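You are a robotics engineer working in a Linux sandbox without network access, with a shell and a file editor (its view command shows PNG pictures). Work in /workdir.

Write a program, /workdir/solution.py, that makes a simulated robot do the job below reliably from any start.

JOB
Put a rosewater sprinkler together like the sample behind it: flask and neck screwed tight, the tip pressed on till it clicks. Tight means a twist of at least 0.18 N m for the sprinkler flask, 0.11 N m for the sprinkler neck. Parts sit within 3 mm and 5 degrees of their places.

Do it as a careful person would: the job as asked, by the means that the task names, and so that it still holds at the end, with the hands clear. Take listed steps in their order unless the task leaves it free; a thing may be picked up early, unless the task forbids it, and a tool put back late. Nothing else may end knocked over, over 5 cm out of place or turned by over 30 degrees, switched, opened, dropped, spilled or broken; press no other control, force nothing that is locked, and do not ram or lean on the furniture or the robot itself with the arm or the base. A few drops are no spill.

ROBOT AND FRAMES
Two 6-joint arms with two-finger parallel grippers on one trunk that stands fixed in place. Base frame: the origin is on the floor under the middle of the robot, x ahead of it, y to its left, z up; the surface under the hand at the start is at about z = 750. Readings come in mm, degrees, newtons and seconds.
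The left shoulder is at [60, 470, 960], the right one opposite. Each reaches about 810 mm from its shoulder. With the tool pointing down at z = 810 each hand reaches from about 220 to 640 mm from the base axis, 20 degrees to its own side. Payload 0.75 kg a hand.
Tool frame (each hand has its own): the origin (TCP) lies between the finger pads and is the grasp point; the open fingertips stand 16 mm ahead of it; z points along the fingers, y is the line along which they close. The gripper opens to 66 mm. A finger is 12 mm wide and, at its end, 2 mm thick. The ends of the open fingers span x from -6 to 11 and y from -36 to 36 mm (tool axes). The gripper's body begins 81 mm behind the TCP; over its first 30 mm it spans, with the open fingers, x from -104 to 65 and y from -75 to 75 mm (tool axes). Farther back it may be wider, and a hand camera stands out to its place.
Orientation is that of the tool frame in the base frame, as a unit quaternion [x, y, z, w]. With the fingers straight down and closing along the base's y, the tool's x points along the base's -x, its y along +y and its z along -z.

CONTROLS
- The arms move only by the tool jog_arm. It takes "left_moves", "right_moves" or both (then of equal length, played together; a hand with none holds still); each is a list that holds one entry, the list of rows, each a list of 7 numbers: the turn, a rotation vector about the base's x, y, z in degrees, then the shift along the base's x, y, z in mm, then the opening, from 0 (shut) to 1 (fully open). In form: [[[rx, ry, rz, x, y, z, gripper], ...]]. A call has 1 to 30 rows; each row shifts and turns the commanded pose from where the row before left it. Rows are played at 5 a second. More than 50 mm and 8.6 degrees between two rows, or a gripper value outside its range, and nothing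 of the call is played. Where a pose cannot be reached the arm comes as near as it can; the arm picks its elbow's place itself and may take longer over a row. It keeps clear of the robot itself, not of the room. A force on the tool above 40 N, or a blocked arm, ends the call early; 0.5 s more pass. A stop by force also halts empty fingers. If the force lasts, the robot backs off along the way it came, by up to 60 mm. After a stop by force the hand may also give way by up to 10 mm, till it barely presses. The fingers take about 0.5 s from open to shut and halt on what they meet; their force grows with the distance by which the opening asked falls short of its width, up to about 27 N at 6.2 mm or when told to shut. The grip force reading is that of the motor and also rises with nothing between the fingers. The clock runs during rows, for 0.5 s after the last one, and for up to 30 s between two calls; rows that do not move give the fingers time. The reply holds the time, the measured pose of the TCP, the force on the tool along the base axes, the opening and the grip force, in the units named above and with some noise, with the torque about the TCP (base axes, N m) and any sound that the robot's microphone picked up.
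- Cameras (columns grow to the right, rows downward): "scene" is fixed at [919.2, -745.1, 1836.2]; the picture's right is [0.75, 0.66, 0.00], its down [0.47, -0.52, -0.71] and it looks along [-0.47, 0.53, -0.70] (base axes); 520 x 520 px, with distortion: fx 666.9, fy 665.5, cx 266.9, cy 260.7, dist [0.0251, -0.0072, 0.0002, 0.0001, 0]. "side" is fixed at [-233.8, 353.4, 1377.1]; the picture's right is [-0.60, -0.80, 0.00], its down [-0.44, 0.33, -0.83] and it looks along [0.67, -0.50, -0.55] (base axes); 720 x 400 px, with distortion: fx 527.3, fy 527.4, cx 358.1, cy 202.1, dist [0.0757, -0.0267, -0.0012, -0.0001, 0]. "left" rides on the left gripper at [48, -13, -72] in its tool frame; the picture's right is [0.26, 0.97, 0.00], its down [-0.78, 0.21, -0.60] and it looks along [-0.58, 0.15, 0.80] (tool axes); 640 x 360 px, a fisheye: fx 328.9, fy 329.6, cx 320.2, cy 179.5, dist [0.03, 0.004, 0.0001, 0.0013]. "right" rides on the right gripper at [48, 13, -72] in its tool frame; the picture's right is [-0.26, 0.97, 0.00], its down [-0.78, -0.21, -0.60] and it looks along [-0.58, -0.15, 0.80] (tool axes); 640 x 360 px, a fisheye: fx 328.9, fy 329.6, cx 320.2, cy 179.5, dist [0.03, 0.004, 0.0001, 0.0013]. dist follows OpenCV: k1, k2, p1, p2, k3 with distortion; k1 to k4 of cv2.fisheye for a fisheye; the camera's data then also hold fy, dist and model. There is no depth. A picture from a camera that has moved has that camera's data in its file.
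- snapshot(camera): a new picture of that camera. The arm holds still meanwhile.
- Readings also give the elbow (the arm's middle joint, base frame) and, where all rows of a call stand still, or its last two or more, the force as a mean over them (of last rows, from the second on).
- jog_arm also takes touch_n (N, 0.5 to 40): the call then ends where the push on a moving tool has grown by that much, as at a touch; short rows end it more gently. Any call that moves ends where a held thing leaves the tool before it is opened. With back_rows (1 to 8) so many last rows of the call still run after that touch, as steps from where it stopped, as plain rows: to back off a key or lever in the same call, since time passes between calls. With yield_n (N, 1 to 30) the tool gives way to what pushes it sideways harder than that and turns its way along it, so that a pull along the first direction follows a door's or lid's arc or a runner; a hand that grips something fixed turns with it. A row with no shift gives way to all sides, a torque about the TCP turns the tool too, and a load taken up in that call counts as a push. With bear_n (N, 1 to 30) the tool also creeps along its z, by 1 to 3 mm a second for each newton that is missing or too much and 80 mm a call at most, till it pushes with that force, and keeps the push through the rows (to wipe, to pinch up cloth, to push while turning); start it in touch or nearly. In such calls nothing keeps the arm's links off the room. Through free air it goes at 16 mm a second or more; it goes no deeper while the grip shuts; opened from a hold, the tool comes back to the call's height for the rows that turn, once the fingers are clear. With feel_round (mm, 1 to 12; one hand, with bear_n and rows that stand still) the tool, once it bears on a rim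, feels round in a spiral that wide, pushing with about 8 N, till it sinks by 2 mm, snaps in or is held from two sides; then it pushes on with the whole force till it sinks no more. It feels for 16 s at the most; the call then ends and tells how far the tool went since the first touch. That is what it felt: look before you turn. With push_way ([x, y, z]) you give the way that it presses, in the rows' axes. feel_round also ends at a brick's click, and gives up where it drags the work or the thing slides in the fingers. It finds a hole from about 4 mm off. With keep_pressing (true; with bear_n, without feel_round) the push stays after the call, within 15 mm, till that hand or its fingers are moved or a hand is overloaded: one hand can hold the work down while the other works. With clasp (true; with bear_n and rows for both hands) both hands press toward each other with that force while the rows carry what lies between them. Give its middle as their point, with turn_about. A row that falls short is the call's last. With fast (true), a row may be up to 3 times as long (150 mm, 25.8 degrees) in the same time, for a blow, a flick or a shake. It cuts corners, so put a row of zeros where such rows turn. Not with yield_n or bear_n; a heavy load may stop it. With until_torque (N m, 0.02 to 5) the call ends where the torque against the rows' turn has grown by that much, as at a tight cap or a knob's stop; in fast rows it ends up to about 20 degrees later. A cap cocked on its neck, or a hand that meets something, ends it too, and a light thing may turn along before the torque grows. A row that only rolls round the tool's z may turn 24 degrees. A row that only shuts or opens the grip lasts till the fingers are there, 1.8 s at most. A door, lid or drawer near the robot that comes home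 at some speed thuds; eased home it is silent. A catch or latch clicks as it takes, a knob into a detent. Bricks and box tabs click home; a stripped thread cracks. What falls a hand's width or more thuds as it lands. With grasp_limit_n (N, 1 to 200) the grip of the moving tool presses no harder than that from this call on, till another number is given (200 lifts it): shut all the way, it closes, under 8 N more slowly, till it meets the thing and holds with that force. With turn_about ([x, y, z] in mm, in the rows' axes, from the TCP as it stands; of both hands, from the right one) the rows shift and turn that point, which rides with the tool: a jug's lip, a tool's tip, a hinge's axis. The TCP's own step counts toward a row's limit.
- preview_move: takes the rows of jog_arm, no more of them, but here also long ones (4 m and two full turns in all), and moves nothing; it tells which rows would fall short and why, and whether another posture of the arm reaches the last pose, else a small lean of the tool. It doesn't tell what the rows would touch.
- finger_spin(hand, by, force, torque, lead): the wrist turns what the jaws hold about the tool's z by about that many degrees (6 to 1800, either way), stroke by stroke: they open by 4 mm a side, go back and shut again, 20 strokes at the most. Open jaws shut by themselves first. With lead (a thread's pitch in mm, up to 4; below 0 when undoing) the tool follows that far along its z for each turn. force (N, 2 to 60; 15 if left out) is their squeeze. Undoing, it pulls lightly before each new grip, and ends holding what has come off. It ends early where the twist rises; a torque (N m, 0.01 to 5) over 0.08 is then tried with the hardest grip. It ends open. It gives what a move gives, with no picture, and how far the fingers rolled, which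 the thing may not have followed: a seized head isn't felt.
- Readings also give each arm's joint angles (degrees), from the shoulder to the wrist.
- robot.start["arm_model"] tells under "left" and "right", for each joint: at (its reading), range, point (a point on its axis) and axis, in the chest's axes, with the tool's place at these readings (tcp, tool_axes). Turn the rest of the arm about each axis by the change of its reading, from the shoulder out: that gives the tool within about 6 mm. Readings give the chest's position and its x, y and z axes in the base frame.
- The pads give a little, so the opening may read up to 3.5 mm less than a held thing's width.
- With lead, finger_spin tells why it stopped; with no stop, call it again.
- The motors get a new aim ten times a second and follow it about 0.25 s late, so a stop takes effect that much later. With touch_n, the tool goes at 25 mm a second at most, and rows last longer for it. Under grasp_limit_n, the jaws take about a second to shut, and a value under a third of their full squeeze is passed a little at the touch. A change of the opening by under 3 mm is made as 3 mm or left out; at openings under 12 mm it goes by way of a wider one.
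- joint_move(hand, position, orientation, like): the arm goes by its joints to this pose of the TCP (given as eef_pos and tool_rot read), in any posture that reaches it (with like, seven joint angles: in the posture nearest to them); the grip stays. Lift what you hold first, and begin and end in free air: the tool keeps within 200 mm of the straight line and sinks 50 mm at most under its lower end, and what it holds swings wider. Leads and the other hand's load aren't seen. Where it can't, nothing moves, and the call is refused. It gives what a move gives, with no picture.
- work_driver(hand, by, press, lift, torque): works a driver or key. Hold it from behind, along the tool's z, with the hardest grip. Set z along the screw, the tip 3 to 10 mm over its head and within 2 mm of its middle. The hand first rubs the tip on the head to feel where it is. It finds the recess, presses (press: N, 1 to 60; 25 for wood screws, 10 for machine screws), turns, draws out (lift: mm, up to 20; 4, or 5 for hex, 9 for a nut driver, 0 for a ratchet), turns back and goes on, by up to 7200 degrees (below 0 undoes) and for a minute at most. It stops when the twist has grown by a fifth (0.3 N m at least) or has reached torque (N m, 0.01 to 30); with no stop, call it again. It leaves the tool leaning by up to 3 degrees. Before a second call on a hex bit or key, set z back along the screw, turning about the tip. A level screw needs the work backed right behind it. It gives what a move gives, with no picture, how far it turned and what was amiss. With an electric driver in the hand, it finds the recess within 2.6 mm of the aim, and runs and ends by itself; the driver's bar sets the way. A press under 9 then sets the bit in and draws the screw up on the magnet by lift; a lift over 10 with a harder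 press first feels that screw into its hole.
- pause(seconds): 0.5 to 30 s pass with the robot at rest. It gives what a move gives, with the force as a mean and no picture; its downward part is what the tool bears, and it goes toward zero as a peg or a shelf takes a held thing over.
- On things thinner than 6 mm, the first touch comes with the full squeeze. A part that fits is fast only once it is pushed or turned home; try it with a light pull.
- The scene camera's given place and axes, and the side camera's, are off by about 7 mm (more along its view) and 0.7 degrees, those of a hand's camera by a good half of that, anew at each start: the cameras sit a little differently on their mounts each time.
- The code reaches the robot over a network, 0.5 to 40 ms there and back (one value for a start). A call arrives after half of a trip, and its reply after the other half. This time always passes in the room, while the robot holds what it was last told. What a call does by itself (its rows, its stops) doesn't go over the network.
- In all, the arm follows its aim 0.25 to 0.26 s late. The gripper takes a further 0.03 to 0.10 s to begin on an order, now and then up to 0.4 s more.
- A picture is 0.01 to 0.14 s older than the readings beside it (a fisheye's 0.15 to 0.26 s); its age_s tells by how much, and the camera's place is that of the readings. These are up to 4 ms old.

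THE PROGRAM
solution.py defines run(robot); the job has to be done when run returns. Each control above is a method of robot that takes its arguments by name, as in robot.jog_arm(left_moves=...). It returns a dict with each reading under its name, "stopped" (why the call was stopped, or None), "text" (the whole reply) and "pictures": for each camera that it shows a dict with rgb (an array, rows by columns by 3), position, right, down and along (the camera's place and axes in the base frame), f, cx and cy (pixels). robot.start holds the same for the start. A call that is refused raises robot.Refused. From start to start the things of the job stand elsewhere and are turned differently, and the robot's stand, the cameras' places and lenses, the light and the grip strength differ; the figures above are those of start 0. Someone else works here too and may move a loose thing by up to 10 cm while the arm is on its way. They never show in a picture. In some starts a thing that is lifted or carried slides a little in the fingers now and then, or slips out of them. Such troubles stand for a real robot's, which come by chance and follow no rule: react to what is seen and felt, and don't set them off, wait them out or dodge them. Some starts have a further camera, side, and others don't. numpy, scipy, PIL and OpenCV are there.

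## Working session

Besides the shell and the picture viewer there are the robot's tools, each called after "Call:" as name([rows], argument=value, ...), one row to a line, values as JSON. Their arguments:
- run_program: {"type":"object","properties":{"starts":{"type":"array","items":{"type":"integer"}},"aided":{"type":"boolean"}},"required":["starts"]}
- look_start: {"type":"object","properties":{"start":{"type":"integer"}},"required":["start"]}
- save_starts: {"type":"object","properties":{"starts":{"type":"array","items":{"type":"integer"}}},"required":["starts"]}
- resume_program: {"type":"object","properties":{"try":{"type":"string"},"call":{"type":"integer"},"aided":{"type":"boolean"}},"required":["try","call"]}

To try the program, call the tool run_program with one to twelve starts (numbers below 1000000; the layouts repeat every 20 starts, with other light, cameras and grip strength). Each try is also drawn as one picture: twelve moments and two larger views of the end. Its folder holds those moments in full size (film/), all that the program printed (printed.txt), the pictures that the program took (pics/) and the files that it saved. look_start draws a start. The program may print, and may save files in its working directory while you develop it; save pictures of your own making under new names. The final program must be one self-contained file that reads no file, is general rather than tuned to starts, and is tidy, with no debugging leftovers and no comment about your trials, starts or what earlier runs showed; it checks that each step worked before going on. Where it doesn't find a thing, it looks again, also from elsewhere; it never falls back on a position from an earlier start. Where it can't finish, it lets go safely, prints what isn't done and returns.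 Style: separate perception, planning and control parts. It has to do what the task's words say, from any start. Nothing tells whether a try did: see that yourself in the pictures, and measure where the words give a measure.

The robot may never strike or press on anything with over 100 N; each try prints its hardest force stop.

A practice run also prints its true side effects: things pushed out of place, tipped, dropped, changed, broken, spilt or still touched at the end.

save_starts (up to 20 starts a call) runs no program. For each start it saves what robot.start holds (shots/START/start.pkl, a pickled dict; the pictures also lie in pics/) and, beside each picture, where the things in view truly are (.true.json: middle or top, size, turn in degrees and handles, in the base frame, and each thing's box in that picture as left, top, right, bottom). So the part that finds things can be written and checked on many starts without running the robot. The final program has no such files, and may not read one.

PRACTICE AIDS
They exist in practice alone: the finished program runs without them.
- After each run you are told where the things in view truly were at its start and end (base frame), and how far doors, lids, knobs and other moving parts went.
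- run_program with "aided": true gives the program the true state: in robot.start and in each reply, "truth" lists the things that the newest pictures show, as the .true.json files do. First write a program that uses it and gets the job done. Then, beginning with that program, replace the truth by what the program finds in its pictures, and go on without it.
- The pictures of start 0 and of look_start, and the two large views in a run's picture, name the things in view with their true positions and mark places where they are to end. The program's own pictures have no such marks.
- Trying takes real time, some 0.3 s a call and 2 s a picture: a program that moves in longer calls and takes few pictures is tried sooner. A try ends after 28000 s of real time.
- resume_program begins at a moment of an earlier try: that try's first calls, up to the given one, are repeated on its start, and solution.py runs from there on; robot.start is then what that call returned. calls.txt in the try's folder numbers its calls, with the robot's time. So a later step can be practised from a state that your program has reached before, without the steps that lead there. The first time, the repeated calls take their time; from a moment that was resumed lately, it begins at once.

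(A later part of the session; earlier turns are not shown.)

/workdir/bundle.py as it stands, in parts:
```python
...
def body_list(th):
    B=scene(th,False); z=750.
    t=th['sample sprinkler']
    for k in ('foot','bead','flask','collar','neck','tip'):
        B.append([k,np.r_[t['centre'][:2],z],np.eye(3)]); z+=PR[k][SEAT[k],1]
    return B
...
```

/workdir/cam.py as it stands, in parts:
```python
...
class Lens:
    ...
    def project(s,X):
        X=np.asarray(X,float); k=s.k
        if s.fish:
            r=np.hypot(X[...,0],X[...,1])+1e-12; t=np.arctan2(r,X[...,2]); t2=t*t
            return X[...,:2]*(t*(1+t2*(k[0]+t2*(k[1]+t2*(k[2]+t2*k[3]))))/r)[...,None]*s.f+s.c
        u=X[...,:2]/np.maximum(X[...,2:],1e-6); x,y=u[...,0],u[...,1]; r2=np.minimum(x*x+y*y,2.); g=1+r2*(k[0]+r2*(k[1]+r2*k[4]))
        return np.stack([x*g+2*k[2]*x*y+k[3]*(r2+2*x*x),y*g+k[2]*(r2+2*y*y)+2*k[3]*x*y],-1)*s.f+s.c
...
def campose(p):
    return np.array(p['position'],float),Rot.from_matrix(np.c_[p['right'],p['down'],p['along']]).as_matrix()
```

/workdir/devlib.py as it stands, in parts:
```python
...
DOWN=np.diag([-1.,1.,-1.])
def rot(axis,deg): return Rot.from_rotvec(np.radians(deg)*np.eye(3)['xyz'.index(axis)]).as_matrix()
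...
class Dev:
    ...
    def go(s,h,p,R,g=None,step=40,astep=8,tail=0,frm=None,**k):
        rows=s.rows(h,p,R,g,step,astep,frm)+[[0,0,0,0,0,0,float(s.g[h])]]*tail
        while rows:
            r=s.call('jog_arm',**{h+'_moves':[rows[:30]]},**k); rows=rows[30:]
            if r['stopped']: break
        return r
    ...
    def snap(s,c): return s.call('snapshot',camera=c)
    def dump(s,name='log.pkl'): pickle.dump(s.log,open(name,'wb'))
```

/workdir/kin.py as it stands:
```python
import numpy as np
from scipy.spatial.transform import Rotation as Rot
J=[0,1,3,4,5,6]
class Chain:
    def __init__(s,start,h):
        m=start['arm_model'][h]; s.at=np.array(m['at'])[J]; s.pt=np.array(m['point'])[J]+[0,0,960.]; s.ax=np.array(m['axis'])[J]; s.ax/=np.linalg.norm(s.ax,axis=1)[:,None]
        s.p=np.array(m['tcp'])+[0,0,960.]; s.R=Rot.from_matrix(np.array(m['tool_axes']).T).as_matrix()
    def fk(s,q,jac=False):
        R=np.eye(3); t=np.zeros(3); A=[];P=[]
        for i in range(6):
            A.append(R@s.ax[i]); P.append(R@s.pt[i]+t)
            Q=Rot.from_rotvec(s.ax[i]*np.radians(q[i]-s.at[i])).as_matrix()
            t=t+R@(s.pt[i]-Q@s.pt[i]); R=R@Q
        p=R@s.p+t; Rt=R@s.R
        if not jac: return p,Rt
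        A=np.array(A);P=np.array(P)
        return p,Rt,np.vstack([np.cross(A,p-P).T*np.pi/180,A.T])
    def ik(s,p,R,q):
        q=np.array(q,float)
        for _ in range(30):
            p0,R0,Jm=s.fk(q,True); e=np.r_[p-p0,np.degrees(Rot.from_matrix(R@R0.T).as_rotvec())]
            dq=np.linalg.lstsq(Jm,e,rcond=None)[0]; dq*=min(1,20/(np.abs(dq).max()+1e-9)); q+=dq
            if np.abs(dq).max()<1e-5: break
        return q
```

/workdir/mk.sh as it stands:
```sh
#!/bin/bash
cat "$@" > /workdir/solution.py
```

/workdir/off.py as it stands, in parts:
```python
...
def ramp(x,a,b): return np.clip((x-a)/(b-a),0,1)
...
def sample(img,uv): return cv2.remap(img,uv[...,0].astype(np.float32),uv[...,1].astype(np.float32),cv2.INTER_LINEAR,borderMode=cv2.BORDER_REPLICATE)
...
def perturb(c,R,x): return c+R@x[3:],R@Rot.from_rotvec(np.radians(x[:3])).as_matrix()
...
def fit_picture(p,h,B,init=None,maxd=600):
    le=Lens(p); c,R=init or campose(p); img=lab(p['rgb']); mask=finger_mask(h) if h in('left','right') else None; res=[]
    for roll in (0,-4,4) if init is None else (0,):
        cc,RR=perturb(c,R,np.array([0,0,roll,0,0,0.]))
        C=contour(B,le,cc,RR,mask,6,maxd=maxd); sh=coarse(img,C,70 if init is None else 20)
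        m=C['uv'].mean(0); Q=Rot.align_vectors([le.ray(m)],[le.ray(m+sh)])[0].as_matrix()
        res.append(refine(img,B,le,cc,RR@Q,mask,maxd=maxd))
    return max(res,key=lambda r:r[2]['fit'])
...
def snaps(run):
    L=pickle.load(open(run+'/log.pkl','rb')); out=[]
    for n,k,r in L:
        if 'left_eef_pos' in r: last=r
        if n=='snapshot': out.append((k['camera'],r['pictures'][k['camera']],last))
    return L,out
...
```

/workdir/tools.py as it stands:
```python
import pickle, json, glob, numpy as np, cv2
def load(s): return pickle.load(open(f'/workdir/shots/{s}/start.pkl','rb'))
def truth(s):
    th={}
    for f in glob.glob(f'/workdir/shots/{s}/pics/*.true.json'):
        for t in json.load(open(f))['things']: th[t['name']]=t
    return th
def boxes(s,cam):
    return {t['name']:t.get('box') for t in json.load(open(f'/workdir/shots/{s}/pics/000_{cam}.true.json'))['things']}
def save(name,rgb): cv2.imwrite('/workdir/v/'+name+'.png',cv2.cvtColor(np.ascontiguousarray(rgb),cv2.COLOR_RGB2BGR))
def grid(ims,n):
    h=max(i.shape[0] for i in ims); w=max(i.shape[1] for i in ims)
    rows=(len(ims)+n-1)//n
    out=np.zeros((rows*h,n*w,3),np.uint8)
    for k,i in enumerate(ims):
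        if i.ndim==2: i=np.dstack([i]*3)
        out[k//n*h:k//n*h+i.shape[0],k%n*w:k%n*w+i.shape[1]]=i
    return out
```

View /workdir/v/a.png

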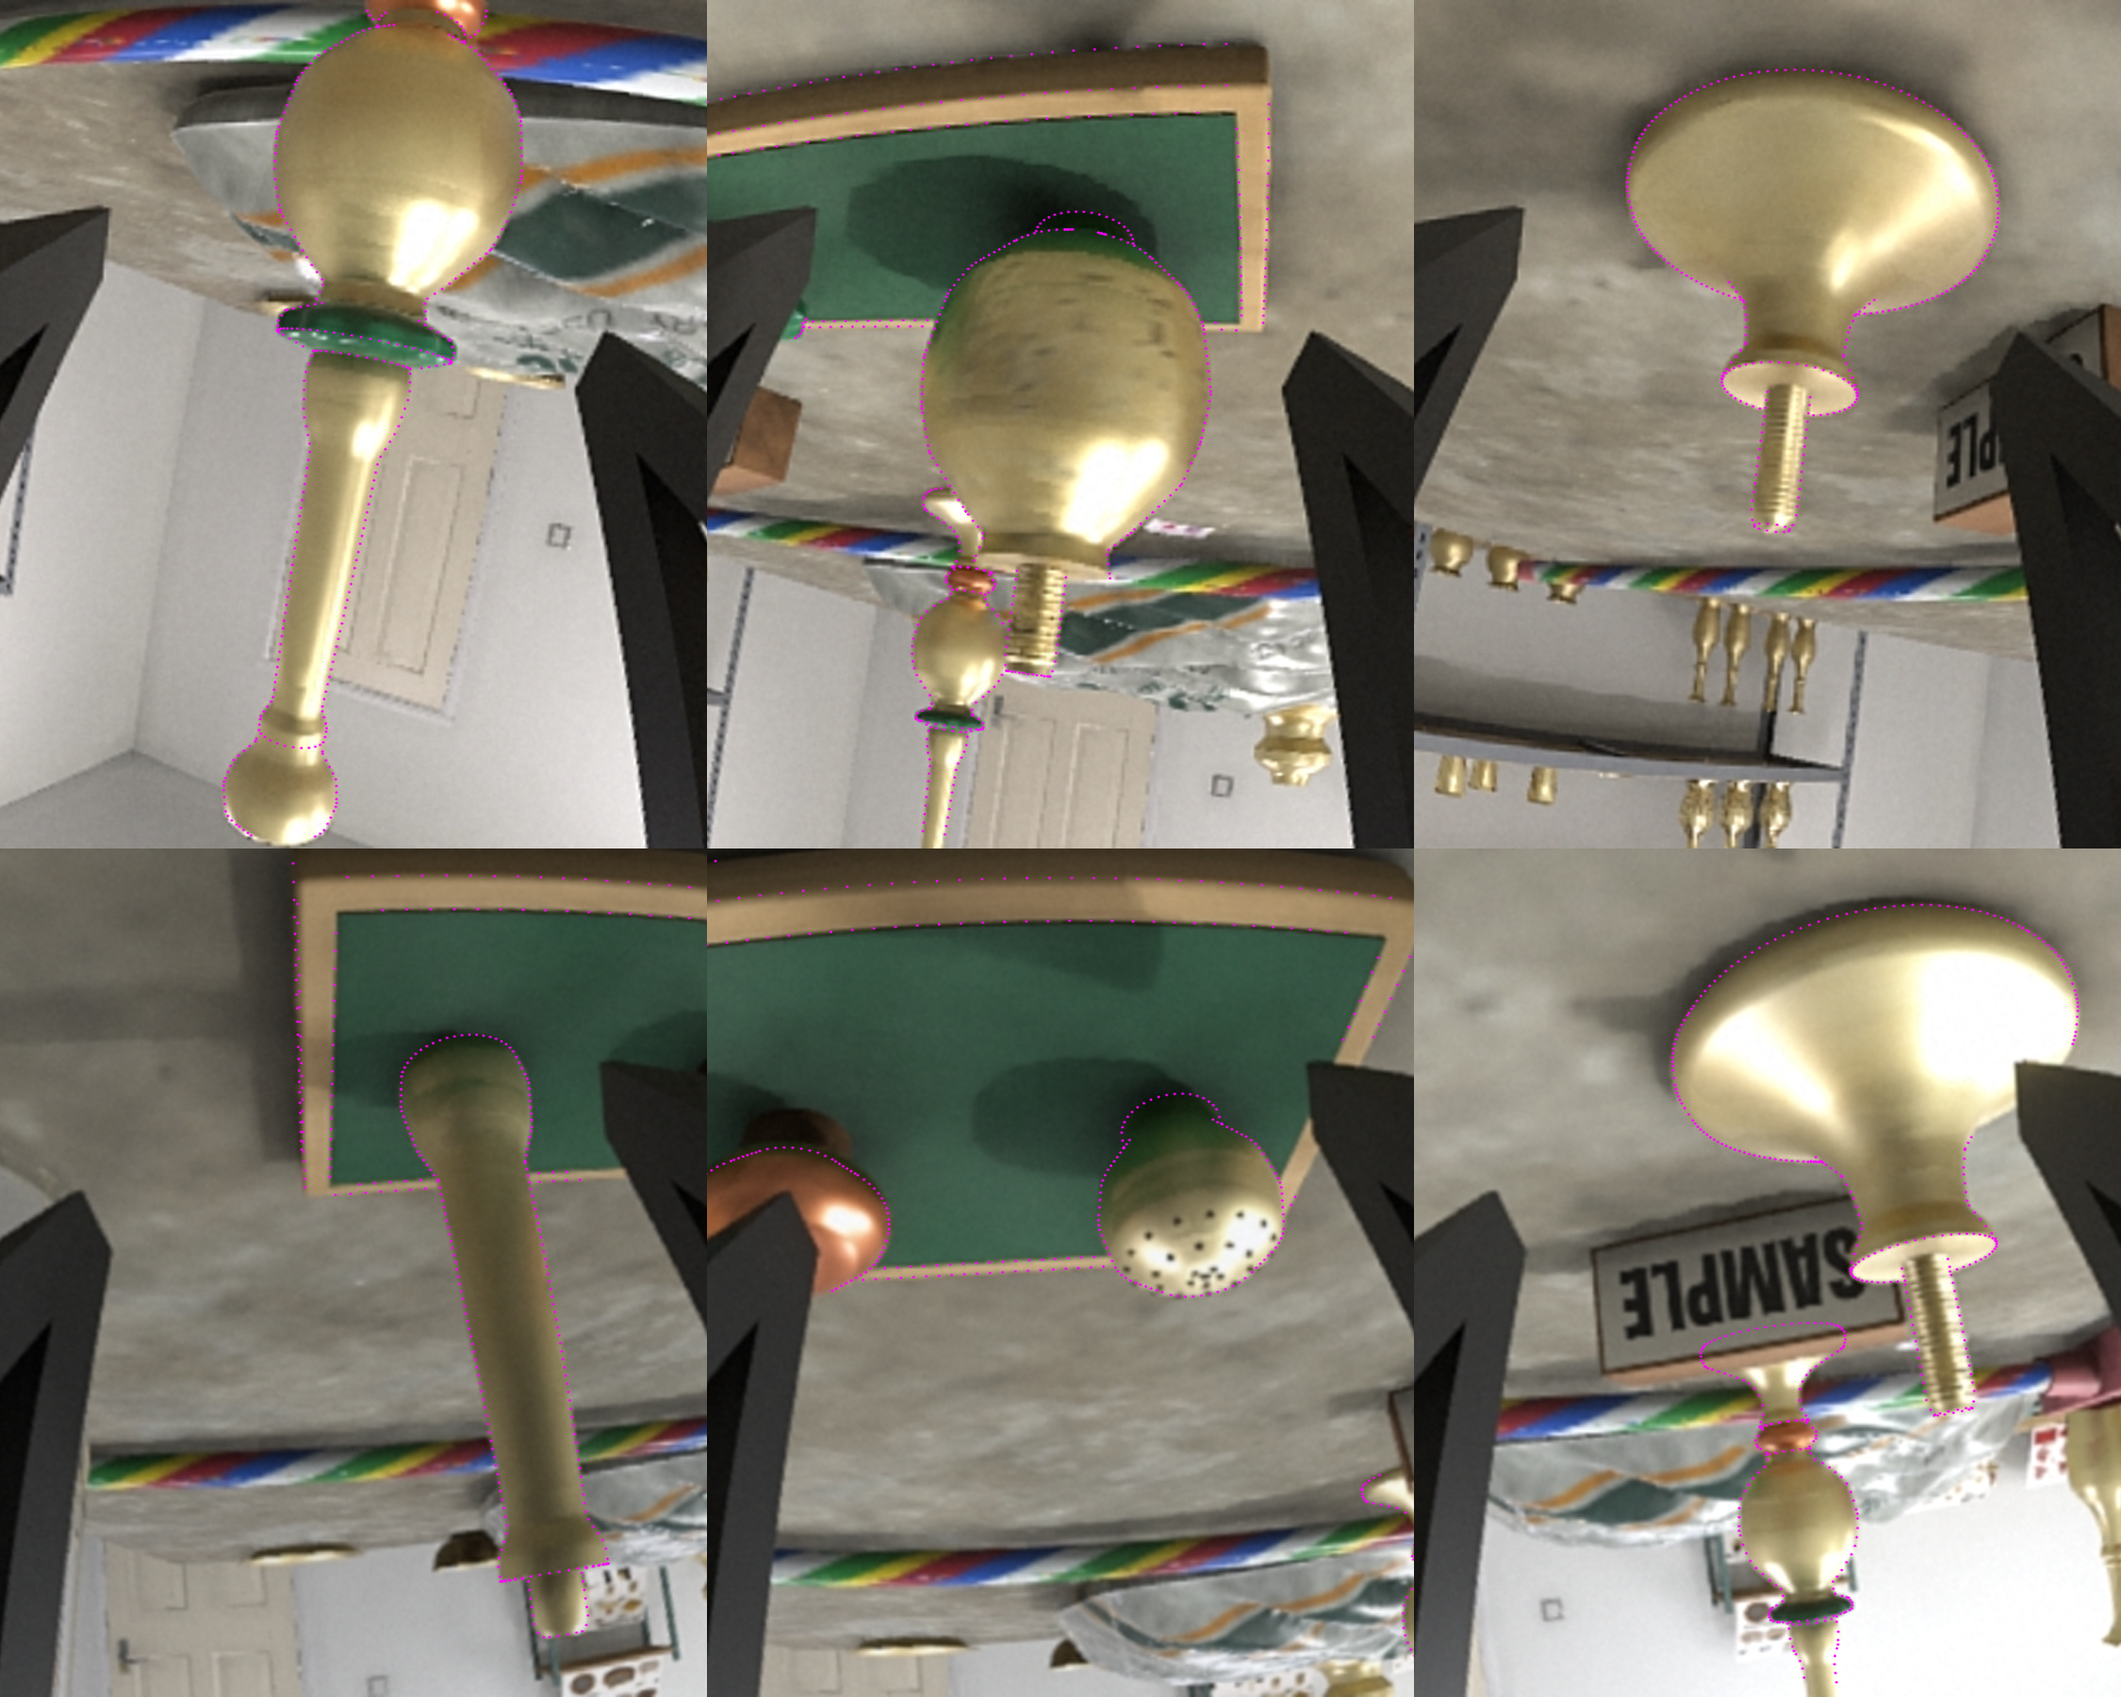

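```bash
cd /workdir; cat > e4.py <<'E'
CAM={'left':np.array([48.5,-12.6,-72.6]),'right':np.array([48.5,12.6,-72.6])}
SH={'left':np.array([60,470.]),'right':np.array([60,-470.])}
def run(robot):
    d=Dev(robot); T={t['name']:np.array(t['centre'],float) for t in robot.start['truth']}
    rng=np.random.default_rng(int(T['sprinkler foot'].sum()))
    for h,o,b in (('left','right','small peg board'),('right','left','long peg board')):
        ch=Chain(robot.start,h); sg=1 if h=='left' else -1
        d.go(o,[d.cmd[o][0][0],d.cmd[o][0][1],1040],DOWN); d.go(o,[250,-sg*300,1080],DOWN)
        n=0
        while n<16:
            z=rng.uniform(895,1020); yaw=rng.uniform(-70,70)-sg*25; tilt=rng.choice([0,0,0,15,30,-15])
            R=rot('z',yaw)@rot('y',-tilt)@DOWN
            v=R@np.array([-np.sin(np.radians(26)),0,np.cos(np.radians(26))]); c=T[b]+np.r_[rng.uniform(-20,20),-sg*rng.uniform(0,70),0]
            off=R@CAM[h]; p=c+v*(z+off[2]-c[2])/v[2]-off
            q=ch.ik(p,R,np.array(d.last[h+'_joint angles'])[J])
            if np.linalg.norm(ch.fk(q)[0]-p)>.1 or q[2]<25 or abs(q[4]-70)>48 or abs(q[5])>160 or abs(q[3])>80 or p[0]<200 or p[0]>430 or p[1]*sg<-40 or (h=='right' and p[1]<T['water jug'][1]+150): continue
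            n+=1
            d.go(h,p,R,g=[1,1,.75,.5,.3,.15][n%6],tail=4); d.snap(h)
            if n%4==0:
                R2=rot('z',rng.choice([-4,4]))@R; d.go(h,p+rng.uniform(-6,6,3),R2,tail=3); d.snap(h)
        d.go(h,d.cmd[h][0],d.cmd[h][1],g=1)
    d.dump()
E
./mk.sh devlib.py kin.py e4.py
```

```text
(no output)
```

Call:
run_program(starts=[0,2,3,5], aided=true)

```text
start 0: the program ran to its end; ended at 103 s after 86 calls; force stops 0; side effects: none; picture: runs/005_start0/film.png
truly, at the start (base frame, mm): sprinkler foot middle [413.0, 57.0, 783.0], turned 80.0 degrees; copper bead middle [344.0, -173.0, 777.0], turned 89.0 degrees; green petal collar middle [376.0, 181.0, 775.0], turned 82.0 degrees; sprinkler flask middle [388.0, 270.0, 808.0], turned 82.0 degrees; sprinkler neck middle [343.0, -233.0, 811.0], turned 89.0 degrees; pierced sprinkler tip middle [344.0, -113.0, 776.0], turned 89.0 degrees; long peg board middle [344.0, -173.0, 764.0], turned -91.0 degrees; sample sign middle [511.0, 54.0, 769.0], turned -65.0 degrees; water jug middle [400.0, -400.0, 855.0], turned -70.0 degrees; small peg board middle [382.0, 226.0, 764.0], turned -98.0 degrees; sample sprinkler middle [674.0, 107.0, 879.0], turned 65.0 degrees
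truly, at the end (base frame, mm): sprinkler foot middle [413.0, 57.0, 783.0], turned 80.0 degrees; copper bead middle [344.0, -173.0, 777.0], turned 89.0 degrees; green petal collar middle [376.0, 181.0, 775.0], turned 82.0 degrees; sprinkler flask middle [388.0, 270.0, 808.0], turned 82.0 degrees; sprinkler neck middle [343.0, -233.0, 811.0], turned 89.0 degrees; pierced sprinkler tip middle [344.0, -113.0, 776.0], turned 89.0 degrees; long peg board middle [344.0, -173.0, 764.0], turned -91.0 degrees; water jug middle [400.0, -400.0, 855.0], turned -70.0 degrees; small peg board middle [382.0, 226.0, 764.0], turned -98.0 degrees; sample sign middle [511.0, 54.0, 769.0], turned -65.0 degrees

start 2: the program ran to its end; ended at 109 s after 86 calls; force stops 0; side effects: none; picture: runs/005_start2/film.png
truly, at the start (base frame, mm): sprinkler foot middle [459.0, 79.0, 783.0], turned 96.0 degrees; copper bead middle [368.0, -118.0, 777.0], turned 116.0 degrees; green petal collar middle [406.0, 200.0, 775.0], turned 77.0 degrees; sprinkler flask middle [427.0, 287.0, 808.0], turned 77.0 degrees; sprinkler neck middle [395.0, -172.0, 811.0], turned 116.0 degrees; pierced sprinkler tip middle [341.0, -64.0, 776.0], turned 116.0 degrees; long peg board middle [368.0, -118.0, 764.0], turned -64.0 degrees; water jug middle [400.0, -350.0, 855.0], turned -70.0 degrees; small peg board middle [417.0, 244.0, 764.0], turned -103.0 degrees; sample sprinkler middle [592.0, 290.0, 879.0], turned 84.0 degrees; sample sign middle [534.0, 130.0, 769.0], turned -80.0 degrees
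truly, at the end (base frame, mm): sprinkler foot middle [459.0, 79.0, 783.0], turned 96.0 degrees; copper bead middle [368.0, -118.0, 777.0], turned 116.0 degrees; green petal collar middle [406.0, 200.0, 775.0], turned 77.0 degrees; sprinkler flask middle [427.0, 287.0, 808.0], turned 77.0 degrees; sprinkler neck middle [395.0, -172.0, 811.0], turned 116.0 degrees; pierced sprinkler tip middle [341.0, -64.0, 776.0], turned 116.0 degrees; long peg board middle [368.0, -118.0, 764.0], turned -64.0 degrees; water jug middle [400.0, -350.0, 855.0], turned -70.0 degrees; sample sign middle [534.0, 130.0, 769.0], turned -80.0 degrees; small peg board middle [417.0, 244.0, 764.0], turned -103.0 degrees; sample sprinkler middle [592.0, 290.0, 879.0], turned 84.0 degrees

start 3: the program ran to its end; ended at 108 s after 86 calls; force stops 0; side effects: none; picture: runs/005_start3/film.png
truly, at the start (base frame, mm): sprinkler foot middle [429.0, -29.0, 783.0], turned 103.0 degrees; copper bead middle [374.0, -192.0, 777.0], turned 96.0 degrees; green petal collar middle [332.0, 81.0, 775.0], turned 83.0 degrees; sprinkler flask middle [343.0, 171.0, 808.0], turned 83.0 degrees; sprinkler neck middle [380.0, -251.0, 811.0], turned 96.0 degrees; pierced sprinkler tip middle [368.0, -132.0, 776.0], turned 96.0 degrees; water jug middle [400.0, -450.0, 855.0], turned -70.0 degrees; small peg board middle [338.0, 126.0, 764.0], turned -97.0 degrees; long peg board middle [374.0, -192.0, 764.0], turned -84.0 degrees; sample sign middle [556.0, 58.0, 769.0], turned -68.0 degrees; sample sprinkler middle [654.0, 84.0, 879.0], turned 120.0 degrees
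truly, at the end (base frame, mm): sprinkler foot middle [429.0, -29.0, 783.0], turned 103.0 degrees; copper bead middle [374.0, -192.0, 777.0], turned 96.0 degrees; green petal collar middle [332.0, 81.0, 775.0], turned 83.0 degrees; sprinkler flask middle [343.0, 171.0, 808.0], turned 83.0 degrees; sprinkler neck middle [380.0, -251.0, 811.0], turned 96.0 degrees; pierced sprinkler tip middle [368.0, -132.0, 776.0], turned 96.0 degrees; water jug middle [400.0, -450.0, 855.0], turned -70.0 degrees; long peg board middle [374.0, -192.0, 764.0], turned -84.0 degrees; small peg board middle [338.0, 126.0, 764.0], turned -97.0 degrees; sample sign middle [556.0, 58.0, 769.0], turned -68.0 degrees

start 5: the program ran to its end; ended at 95 s after 86 calls; force stops 0; side effects: none; picture: runs/005_start5/film.png
truly, at the start (base frame, mm): sprinkler foot middle [413.0, -7.0, 783.0], turned 55.0 degrees; copper bead middle [452.0, -173.0, 777.0], turned 100.0 degrees; green petal collar middle [454.0, 113.0, 775.0], turned 87.0 degrees; sprinkler flask middle [458.0, 203.0, 808.0], turned 87.0 degrees; sprinkler neck middle [462.0, -232.0, 811.0], turned 100.0 degrees; pierced sprinkler tip middle [442.0, -114.0, 776.0], turned 100.0 degrees; long peg board middle [452.0, -173.0, 764.0], turned -80.0 degrees; water jug middle [400.0, -450.0, 855.0], turned -70.0 degrees; small peg board middle [456.0, 158.0, 764.0], turned -93.0 degrees; sample sign middle [548.0, 106.0, 769.0], turned -83.0 degrees; sample sprinkler middle [652.0, 87.0, 879.0], turned 67.0 degrees
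truly, at the end (base frame, mm): sprinkler foot middle [413.0, -7.0, 783.0], turned 55.0 degrees; copper bead middle [452.0, -173.0, 777.0], turned 100.0 degrees; green petal collar middle [454.0, 113.0, 775.0], turned 87.0 degrees; sprinkler flask middle [458.0, 203.0, 808.0], turned 87.0 degrees; sprinkler neck middle [462.0, -232.0, 811.0], turned 100.0 degrees; pierced sprinkler tip middle [442.0, -114.0, 776.0], turned 100.0 degrees; water jug middle [400.0, -450.0, 855.0], turned -70.0 degrees; long peg board middle [452.0, -173.0, 764.0], turned -80.0 degrees; small peg board middle [456.0, 158.0, 764.0], turned -93.0 degrees
```

```bash
cd /workdir; ls runs
```

```text
002_start0
003_start0
004_start0
005_start0
005_start2
005_start3
005_start5
```

```bash
cd /workdir; cat > fitset.py <<'E'
import off,sys
from off import *
from bundle import body_list
from multiprocessing import Pool
def darkmask(rgb):
    f=cv2.GaussianBlur(rgb.astype(np.float32),(0,0),1.5); L=f.mean(2); L0=np.percentile(L,75)
    m=((L<.42*L0)&(f[...,1]-f[...,0]<9)).astype(np.uint8); m=cv2.morphologyEx(m,cv2.MORPH_OPEN,np.ones((5,5)))
    n,lb,st,_=cv2.connectedComponentsWithStats(m); keep=[i for i in range(1,n) if st[i,4]>1500]
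    return cv2.dilate(np.isin(lb,keep).astype(np.uint8),np.ones((11,11)))
def job(a):
    run,s=a; cv2.setNumThreads(1); L,S=snaps(run); B=body_list(truth(s%20)); out=[]
    for h,p,r in S:
        m=darkmask(p['rgb']); off.finger_mask=lambda h:m
        c,R,info=fit_picture(p,h,B,maxd=520); out.append((h,c,R,info))
    pickle.dump(out,open(run+'/fits.pkl','wb'))
if __name__=='__main__':
    Pool(2).map(job,[(r,int(r.split('start')[1])) for r in sys.argv[1:]])
E
export OMP_NUM_THREADS=1 OPENBLAS_NUM_THREADS=1; time python3 fitset.py runs/005_start{0,2,3,5}
cat > armfit.py <<'E'
from off import *; from kin import *
import sys
def data(run,h):
    L,S=snaps(run); F=pickle.load(open(run+'/fits.pkl','rb')); ch=Chain(L[0][2],h); D=[]
    for (hh,p,r),(_,c,R,info) in zip(S,F):
        if hh!=h: continue
        c0,R0=campose(p); tp=np.array(r[h+'_eef_pos']); tR=Rot.from_quat(r[h+'_tool_rot']).as_matrix(); q=ch.ik(tp,tR,np.array(r[h+'_joint angles'])[J])
        _,_,Jm=ch.fk(q,True); Jc=np.vstack([R0.T@Jm[3:],R0.T@(Jm[:3]+np.cross(Jm[3:].T,c0-tp).T*np.pi/180)])
        e=np.r_[np.degrees(Rot.from_matrix(R0.T@R).as_rotvec()),R0.T@(c-c0)]
        D.append(dict(q=q,Jc=Jc,e=e,info=info,R0=R0,c0=c0,tp=tp,tR=tR,Jm=Jm,c=c,R=R,p=p,r=r))
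    return D
if __name__=='__main__':
  for run in sys.argv[1:]:
    for h in('left','right'):
        D=[d for d in data(run,h)]
        w=np.ones(len(D))
        for it in range(5):
            H=np.diag(1/np.array([2.]*6+[.4]*3+[3]*3)**2); g=np.zeros(12)
            for d,ww in zip(D,w):
                A=np.c_[d['Jc'],np.eye(6)]; C=np.linalg.inv(d['info']['H'])*2+d['Jc']@d['Jc'].T*.2**2; W=np.linalg.inv(C); d['W']=W; d['A']=A; H+=ww*A.T@W@A; g+=ww*A.T@W@d['e']
            x=np.linalg.solve(H,g); chi=np.array([(d['e']-d['A']@x)@d['W']@(d['e']-d['A']@x) for d in D]); w=1/(1+chi/30)
        print(run,h,'off',x[:6],'mount',x[6:])
        if len(sys.argv)==2:
          for d,c in zip(D,chi):
            r=d['e']-d['A']@x; print('  q',d['q'].round(0),'dq',np.linalg.solve(d['Jc'],r),'pos',d['R0']@r[3:],round(d['info']['fit'],2),int(c))
        else: print('   chi',np.sort(chi).round(0))
E
python3 armfit.py runs/005_start0; python3 armfit.py runs/005_start{2,3,5}
```

```text
runs/005_start0 left off [ 0.02  0.3  -0.15 -0.81  0.44 -1.46] mount [-0.57  0.2   0.29 -3.31 -0.4   1.13]
  q [41. 15. 85. 13. 86. 65.] dq [ 0.17  0.14 -0.3  -0.06  0.14  0.12] pos [-0.26 -1.29  0.39] 0.36 0
  q [ 27.  -7. 130.   9.  45. -27.] dq [ 0.04 -0.11  0.05 -0.15 -0.05  0.23] pos [-0.19  0.05  0.26] 0.35 0
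  q [ 44.  26.  84.  -2.  85. -13.] dq [ 0.17  0.27 -0.55 -0.24  0.54  0.39] pos [ 0.18 -1.5   0.85] 0.33 1
  q [ 41. -32. 134.   0.  64.   3.] dq [ 0.97 -0.01  0.14 -0.65 -0.1   1.16] pos [-1.71 -1.57 -0.78] 0.39 0
  q [ 41. -33. 135.  -1.  63.   8.] dq [ 1.32 -0.27  0.3  -0.91 -0.1   1.6 ] pos [-2.81 -1.52 -0.85] 0.4 1
  q [ 58.   3. 120. -18.  55.  84.] dq [-0.06  0.02  0.16 -0.06 -0.05  0.01] pos [ 0.03  0.82 -0.86] 0.39 0
  q [ 39.   2. 109.   1.  69.  -5.] dq [ 0.04 -0.03  0.06 -0.02 -0.05  0.06] pos [-0.25 -0.07 -0.12] 0.37 0
  q [ 67.   3. 109. -16.  68.  92.] dq [ 0.04  0.05  0.4  -0.2  -0.24  0.12] pos [-0.3   1.04 -2.33] 0.36 1
  q [54. 17. 98. -1. 66. 92.] dq [-0.04 -0.04  0.16 -0.06 -0.14 -0.03] pos [ 0.09  0.59 -0.48] 0.34 0
  q [54. 17. 98. -1. 65. 96.] dq [-0.04 -0.    0.1  -0.08 -0.07  0.  ] pos [ 0.16  0.49 -0.54] 0.35 0
  q [ 39.  13. 103.   1.  65. -10.] dq [ 0.09 -0.02 -0.02 -0.15 -0.01  0.16] pos [-0.14 -0.33  0.21] 0.3 0
  q [ 50.   0. 101.   0.  79.  57.] dq [-0.18 -0.02  0.26  0.19 -0.28 -0.34] pos [ 0.32  0.73 -1.03] 0.39 0
  q [ 40.  21.  85.  -8.  87. -38.] dq [ 0.16 -0.15 -0.02 -0.18  0.06  0.04] pos [-0.53 -0.46  1.22] 0.29 0
  q [ 28.  -2. 123.  12.  49. -40.] dq [-0.06 -0.01  0.01  0.07 -0.09 -0.  ] pos [ 0.25  0.05 -0.  ] 0.37 0
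  q [ 28.  -2. 123.  13.  49. -44.] dq [-0.07 -0.07  0.04 -0.   -0.09  0.  ] pos [0.14 0.33 0.12] 0.38 0
  q [ 19.   9. 110.  17.  58. -78.] dq [-0.1   0.13 -0.32  0.17  0.18 -0.07] pos [ 1.21 -0.17  0.6 ] 0.38 2
  q [ 16. -33. 130.  10.  71. -37.] dq [ 0.92 -0.65  0.36 -0.4  -0.31  1.1 ] pos [-2.67 -1.93  0.08] 0.35 1
  q [ 34.   9. 110.   1.  61. -15.] dq [ 0.15 -0.03 -0.17 -0.29  0.16  0.32] pos [ 0.11 -0.61  0.89] 0.32 1
  q [ 48.   3. 103.   1.  74.  29.] dq [ 0.01 -0.08  0.17  0.02 -0.09 -0.01] pos [-0.42  0.35 -0.34] 0.4 0
  q [ 48.   3. 102.   1.  75.  33.] dq [ 0.04 -0.05  0.08  0.02 -0.05  0.01] pos [-0.37  0.01 -0.11] 0.38 0
runs/005_start0 right off [-2.01  0.38  0.07  3.62  1.5  -4.16] mount [ 0.09  0.23  0.01 -2.37  0.5   2.76]
  q [ 56.  10. 102.  -1.  68.  80.] dq [-0.02  0.08 -0.    0.02 -0.06 -0.08] pos [ 0.15  0.08 -0.5 ] 0.43 0
  q [ 74.  -3. 114. -16.  66.  79.] dq [-0.2  -0.12  0.29  0.03 -0.14 -0.  ] pos [ 0.74 -1.25 -0.75] 0.39 1
  q [ 55.  -5. 106.   0.  79.  36.] dq [-3.73 -2.25  1.64  2.91 -0.65 -5.09] pos [  7.44 -16.39   5.64] 0.32 35
  q [ 48.  11. 103.   1.  68. -24.] dq [-0.04 -0.   -0.04  0.    0.02 -0.18] pos [ 0.36 -0.16  0.17] 0.36 0
  q [ 48.  11. 103.   1.  66. -21.] dq [-0.01 -0.02 -0.   -0.   -0.03 -0.08] pos [ 0.16 -0.03  0.12] 0.38 0
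  q [ 50.  12. 103.   1.  66.   5.] dq [-0.04  0.08 -0.19  0.09  0.16  0.08] pos [0.33 0.48 0.42] 0.45 0
  q [ 52.  10. 108.   1.  63.  15.] dq [ 0.07  0.01 -0.03 -0.12  0.05  0.17] pos [-0.16  0.21  0.09] 0.41 0
  q [58. 16. 99. -0. 65. 69.] dq [-0.   -0.13  0.27 -0.03 -0.25 -0.1 ] pos [-0.34 -0.72 -0.38] 0.44 0
  q [ 61.  13.  89.  -1.  79. 105.] dq [ 0.16  0.06  0.02 -0.12  0.05  0.16] pos [-0.86  0.36 -0.69] 0.39 0
  q [ 62.  13.  88.  -1.  79. 102.] dq [ 0.15  0.16 -0.19 -0.09  0.2   0.14] pos [-0.61  0.78 -0.32] 0.39 0
  q [59. 17. 89. -1. 74. 89.] dq [ 0.18 -0.21  0.46 -0.24 -0.41  0.13] pos [-1.32 -0.46 -0.86] 0.41 0
  q [55. 15. 99. -1. 67. 94.] dq [-0.11 -0.05  0.09  0.13 -0.17 -0.22] pos [ 0.38 -0.39  0.03] 0.43 0
  q [ 49.  22.  69.  -1. 104. -10.] dq [ 0.13  0.33 -0.63 -0.11  0.5   0.17] pos [0.12 1.38 0.9 ] 0.42 0
  q [58. 16. 91. -0. 75. 97.] dq [ 0.11  0.04 -0.05 -0.06  0.04  0.05] pos [-0.53  0.43 -0.1 ] 0.42 0
  q [ 57.  16.  90.  -1.  75. 101.] dq [-0.04 -0.03 -0.02  0.07 -0.01 -0.13] pos [ 0.11 -0.06  0.42] 0.42 0
  q [ 50.   9. 100.   1.  72.  12.] dq [ 0.1  -0.09  0.04 -0.05 -0.02  0.07] pos [-0.53  0.16  0.33] 0.39 0
  q [ 57.   9. 105.  -0.  67.  82.] dq [-0.    0.13 -0.11 -0.05  0.07  0.06] pos [ 0.35  0.31 -0.35] 0.42 0
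  q [ 60. -25. 127.  -6.  64.  27.] dq [ 0.62  0.09  0.29 -0.51 -0.32  1.08] pos [-1.47  1.15 -1.9 ] 0.35 0
  q [ 46.   0. 112.   1.  68.   5.] dq [ 0.38 -0.21  0.4  -0.33 -0.53  0.7 ] pos [-1.69  0.73 -1.1 ] 0.42 0
  q [ 45.   1. 111.   1.  69.   0.] dq [ 0.09 -0.13  0.24 -0.07 -0.4   0.31] pos [-0.56  0.25 -0.65] 0.41 0
runs/005_start2 left off [ 1.76  0.02  0.36 -3.67 -1.61 -0.15] mount [-0.07  0.16  0.21 -4.3  -0.37 -0.61]
   chi [0. 0. 1. 1. 1. 1. 1. 1. 2. 2. 2. 2. 2. 2. 2. 3. 3. 3. 5. 7.]
runs/005_start2 right off [-0.03 -0.23  0.25  1.51 -1.56  1.37] mount [-0.31 -0.05  0.08 -2.57 -0.94  7.17]
   chi [0. 0. 0. 0. 0. 0. 0. 0. 1. 1. 1. 1. 1. 1. 1. 1. 1. 1. 2. 2.]
runs/005_start3 left off [ 0.01 -0.59  0.84  1.47 -1.77  2.76] mount [ 0.2   0.16 -0.01 -0.27 -5.18 -1.9 ]
   chi [0. 0. 0. 0. 0. 0. 0. 0. 1. 1. 1. 1. 1. 2. 2. 2. 3. 4. 4. 4.]
runs/005_start3 right off [ 0.21  1.22 -1.49 -2.54  2.82 -1.42] mount [-0.   -0.29 -0.28 -0.47 -0.39 -4.  ]
   chi [0. 0. 0. 0. 0. 0. 1. 1. 1. 1. 1. 1. 1. 1. 2. 2. 2. 4. 4. 4.]
runs/005_start5 left off [-0.49 -0.58  1.01  2.43 -1.95  2.66] mount [-0.19 -0.06 -0.17 -0.08 -4.12 -3.83]
   chi [ 0.  0.  0.  0.  0.  1.  1.  1.  1.  1.  1.  2.  2.  2.  2.  2.  2.  3.  7. 10.]
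runs/005_start5 right off [ 1.64  0.1   0.03 -3.57 -0.99  1.85] mount [0.3  0.45 0.41 1.21 1.09 3.69]
   chi [0. 0. 0. 0. 0. 0. 0. 0. 0. 0. 0. 0. 0. 0. 0. 1. 1. 1. 2. 2.]
real	1m53.953s
user	3m31.187s
sys	0m0.886s
```

```bash
cd /workdir; python3 -c "
from off import *
L,S=snaps('runs/005_start0')
print([(k,h,r[h+'_finger_gap']) for k,(h,p,r) in enumerate(S)][:9])
ims=[]
for k in (0,2,3,5):
    im=(255*(S[k][1]['rgb']/255.)**.5).astype(np.uint8)[50:,40:600]; im=cv2.resize(im,None,fx=1.7,fy=1.7,interpolation=cv2.INTER_CUBIC); ims.append(im)
save('a',grid(ims,2))
"
```

```text
[(0, 'left', 66.1), (1, 'left', 49.9), (2, 'left', 33.1), (3, 'left', 20.0), (4, 'left', 20.0), (5, 'left', 9.9), (6, 'left', 66.1), (7, 'left', 66.1), (8, 'left', 49.9)]
```

View /workdir/v/a.png

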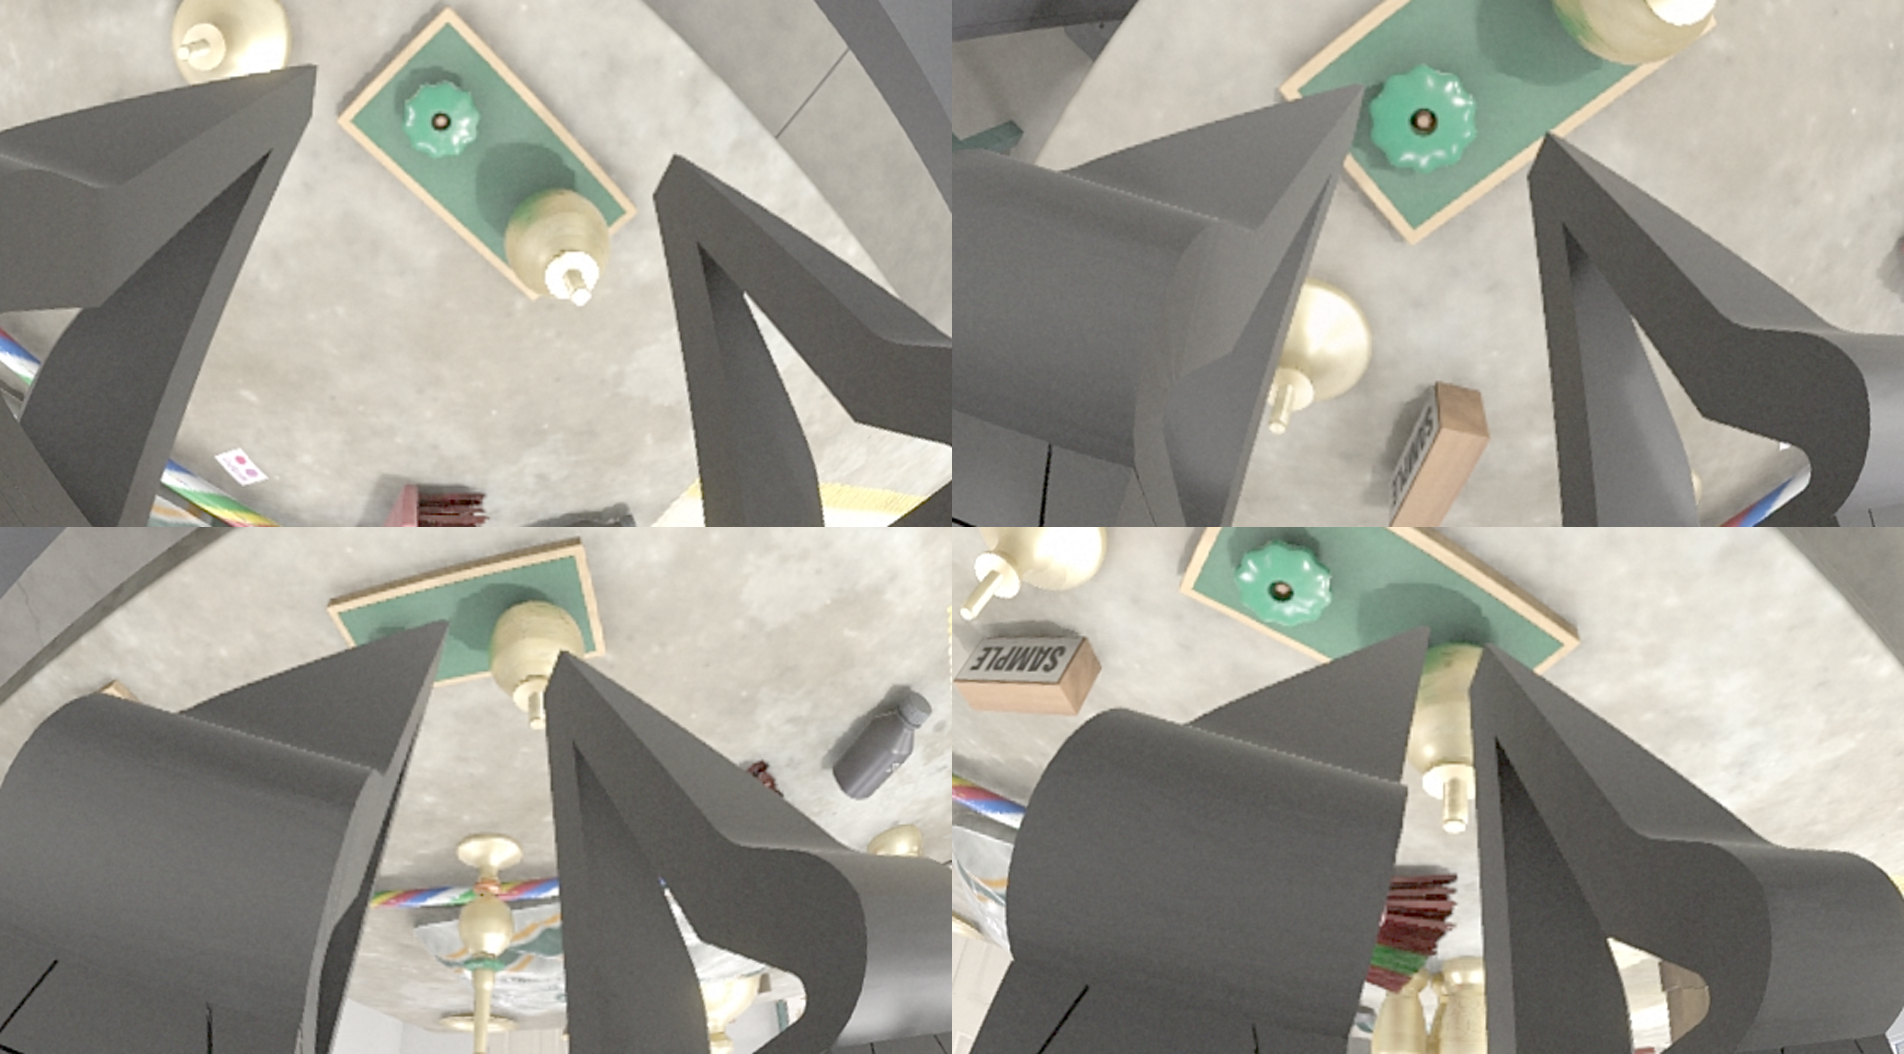

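```bash
cd /workdir; cat > fingerfit.py <<'E'
from off import *; from kin import *
from armfit import data
# vertices of the finger at +y: tip far, tip near, far rail end, near outer edge end
V=np.array([[-6,0,16],[6,1.,16],[-12,0,-45],[20,16,-20.]]); EDGES=[(0,1,[0,0,1]),(0,2,[-1,0,0]),(1,3,[1,1,0])]
def fcontour(V,gap,le,c,R,px=3):
    out=[]
    for sg in(1,-1):
        W=(V+[0,gap/2,0])*[1,sg,1]; ctr=le.project((W.mean(0)-c)@R)
        for a,b,_ in EDGES:
            ua,ub=le.project((W[[a,b]]-c)@R); m=max(2,int(np.linalg.norm(ua-ub)/px)); f=np.linspace(.15,.85,m) if b==1 else np.linspace(.04,1,m)
            X=W[a]+f[:,None]*(W[b]-W[a]); uv=le.project((X-c)@R); t=le.project((X+1e-3*(W[b]-W[a])-c)@R)-uv; t/=np.linalg.norm(t,axis=1)[:,None]; n=np.c_[-t[:,1],t[:,0]]
            n*=np.sign(np.median(((uv-ctr)*n).sum(1))); ok=(uv>6).all(1)&(uv[:,0]<633)&(uv[:,1]<353)
            out.append(dict(W=X[ok],uv=uv[ok],n=n[ok],f=f[ok],a=np.full(ok.sum(),a),b=np.full(ok.sum(),b),sg=np.full(ok.sum(),sg)))
    return {k:np.concatenate([o[k] for o in out]) for k in out[0]}
def fmatch(g,C,sig):
    t=np.arange(-3*sig-2.5,3*sig+2.6,.5); v=sample(g,C['uv'][:,None]+t[None,:,None]*C['n'][:,None]); r=np.arange(len(v))
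    d=(v[:,2:]-v[:,:-2])[:,2:-2]; t=t[4:-4]; gm=d[:,1:-1]; pk=(gm>=d[:,:-2])&(gm>d[:,2:])&(gm>0)
    q=pk*gm/(np.abs(gm)+15)*ramp(v[:,:-8]/(v[:,8:]+1),.75,.45); sc=q*np.exp(-t**2/(2*sig**2)); k=sc.argmax(1); a,b,c=d[r,k],d[r,k+1],d[r,k+2]
    return t[k]+.25*(a-c)/np.minimum(a-2*b+c,-1e-6)*(sc[r,k]>0),q[r,k]
cams=[]
for run in ['runs/005_start%d'%s for s in(0,2,3,5)]:
    for h in('left','right'):
        D=data(run,h); w=np.ones(len(D))
        for it in range(5):
            H=np.diag(1/np.array([2.]*6+[.4]*3+[3]*3)**2); g=np.zeros(12)
            for d,ww in zip(D,w):
                A=np.c_[d['Jc'],np.eye(6)]; C=np.linalg.inv(d['info']['H'])*2+d['Jc']@d['Jc'].T*.1**2; W=np.linalg.inv(C); d['W']=W; d['A']=A; H+=ww*A.T@W@A; g+=ww*A.T@W@d['e']
            x=np.linalg.solve(H,g); chi=np.array([(d['e']-d['A']@x)@d['W']@(d['e']-d['A']@x) for d in D]); w=1/(1+chi/10)
        c0=np.mean([(d['c0']-d['tp'])@d['tR'] for d in D],0); R0=Rot.from_matrix([d['tR'].T@d['R0'] for d in D]).mean().as_matrix()
        cams.append(dict(h=h,c0=c0,R0=R0,x=x[6:].copy(),x0=x[6:],Hp=np.linalg.inv(np.linalg.inv(H)[6:,6:]),pics=[(d['r'][h+'_finger_gap'],cv2.GaussianBlur(d['p']['rgb'].astype(np.float32).mean(2),(0,0),.7),d['p']) for d in D if d['r'][h+'_finger_gap']>30]))
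le=Lens(D[0]['p'])
for sig in(15,12,8,6,4,3,2,1.5,1,1,1):
    n=12+6*len(cams); H=np.zeros((n,n)); g=np.zeros(n); md=[]
    for i,K in enumerate(cams):
        c,R=perturb(K['c0'],K['R0'],K['x']); o=12+6*i
        for gap,im,p in K['pics']:
            C=fcontour(V,gap,le,c,R); t,w=fmatch(im,C,sig); md.append(np.median(np.abs(t[w>.2]))); w=w/(1+(t/(.6*sig))**2)/1.5**2
            G=np.stack([((le.project((C['W']+e*1e-3-c)@R)-C['uv'])*C['n']).sum(1)/1e-3 for e in np.eye(3)],1); Jm=np.zeros((len(t),n)); r=np.arange(len(t))
            Jm[:,o:o+3]=-np.cross(C['W']-c,G)@R*np.pi/180; Jm[:,o+3:o+6]=-G@R; G[:,1]*=C['sg']
            for j in range(3): Jm[r,3*C['a']+j]+=G[:,j]*(1-C['f']); Jm[r,3*C['b']+j]+=G[:,j]*C['f']
            H+=Jm.T@(Jm*w[:,None]); g+=Jm.T@(w*t)
        H[o:o+6,o:o+6]+=K['Hp']; g[o:o+6]+=K['Hp']@(K['x0']-K['x'])
    H[:12,:12]+=np.diag([.2]*8+[1e4,.2,.2,1e4]); x=np.linalg.solve(H,g); V+=x[:12].reshape(4,3)
    for i,K in enumerate(cams): K['x']+=x[12+6*i:18+6*i]
print(np.mean(md),V)
for K in cams: print(K['h'],K['x'],K['x']-K['x0'],np.sqrt(np.diag(np.linalg.inv(K['Hp']))))
ims=[]
for K,k in((cams[0],0),(cams[0],2),(cams[3],0),(cams[3],2)):
    gap,_,p=K['pics'][k]; im=(255*(p['rgb']/255.)**.6).astype(np.uint8); C=fcontour(V,gap,le,*perturb(K['c0'],K['R0'],K['x']))
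    for uv in C['uv']: cv2.circle(im,tuple(np.round(uv*8).astype(int)),5,(255,0,255),-1,cv2.LINE_AA,3)
    ims.append(im)
save('a',grid(ims,2))
E
python3 fingerfit.py
```

```text
0.1512466764722306 [[ -1.14   0.02  15.38]
 [  8.65   0.56  16.86]
 [-22.86   6.09 -45.  ]
 [ 15.82  17.56 -20.  ]]
left [-0.68  0.47 -0.02 -3.13 -0.71  0.22] [-0.07  0.23 -0.36  0.29 -0.17 -1.04] [0.07 0.24 0.32 0.44 0.5  0.55]
right [ 0.03 -0.14  0.41 -1.59 -1.66  3.93] [-0.03 -0.35  0.42  0.8  -1.73  0.82] [0.08 0.24 0.32 0.51 0.79 0.95]
left [-0.07  0.06  0.12 -2.69 -0.09  0.  ] [ 0.01 -0.09 -0.08  1.61  0.35  0.65] [0.06 0.24 0.32 0.47 0.46 0.52]
right [-0.26 -0.12 -0.03 -2.83 -0.52 10.14] [ 0.06 -0.08 -0.13 -0.07  0.74  2.34] [0.09 0.25 0.32 0.56 0.58 0.82]
left [ 0.26  0.23  0.01 -0.11 -4.43 -1.19] [0.04 0.04 0.01 0.02 0.86 0.21] [0.07 0.24 0.32 0.47 0.57 0.68]
right [-0.15 -0.1  -0.49 -1.54 -1.88 -4.16] [-0.14  0.21 -0.19 -1.13 -1.5  -0.31] [0.07 0.24 0.32 0.44 0.61 0.76]
left [ 0.04  0.04 -0.03 -1.01 -1.81 -2.66] [ 0.26  0.06  0.1  -0.88  2.33  1.12] [0.08 0.24 0.32 0.51 0.72 0.76]
right [0.29 0.72 0.37 0.34 1.37 3.83] [-0.02  0.22 -0.06 -0.99  0.27  0.02] [0.09 0.25 0.32 0.64 0.51 0.72]
```

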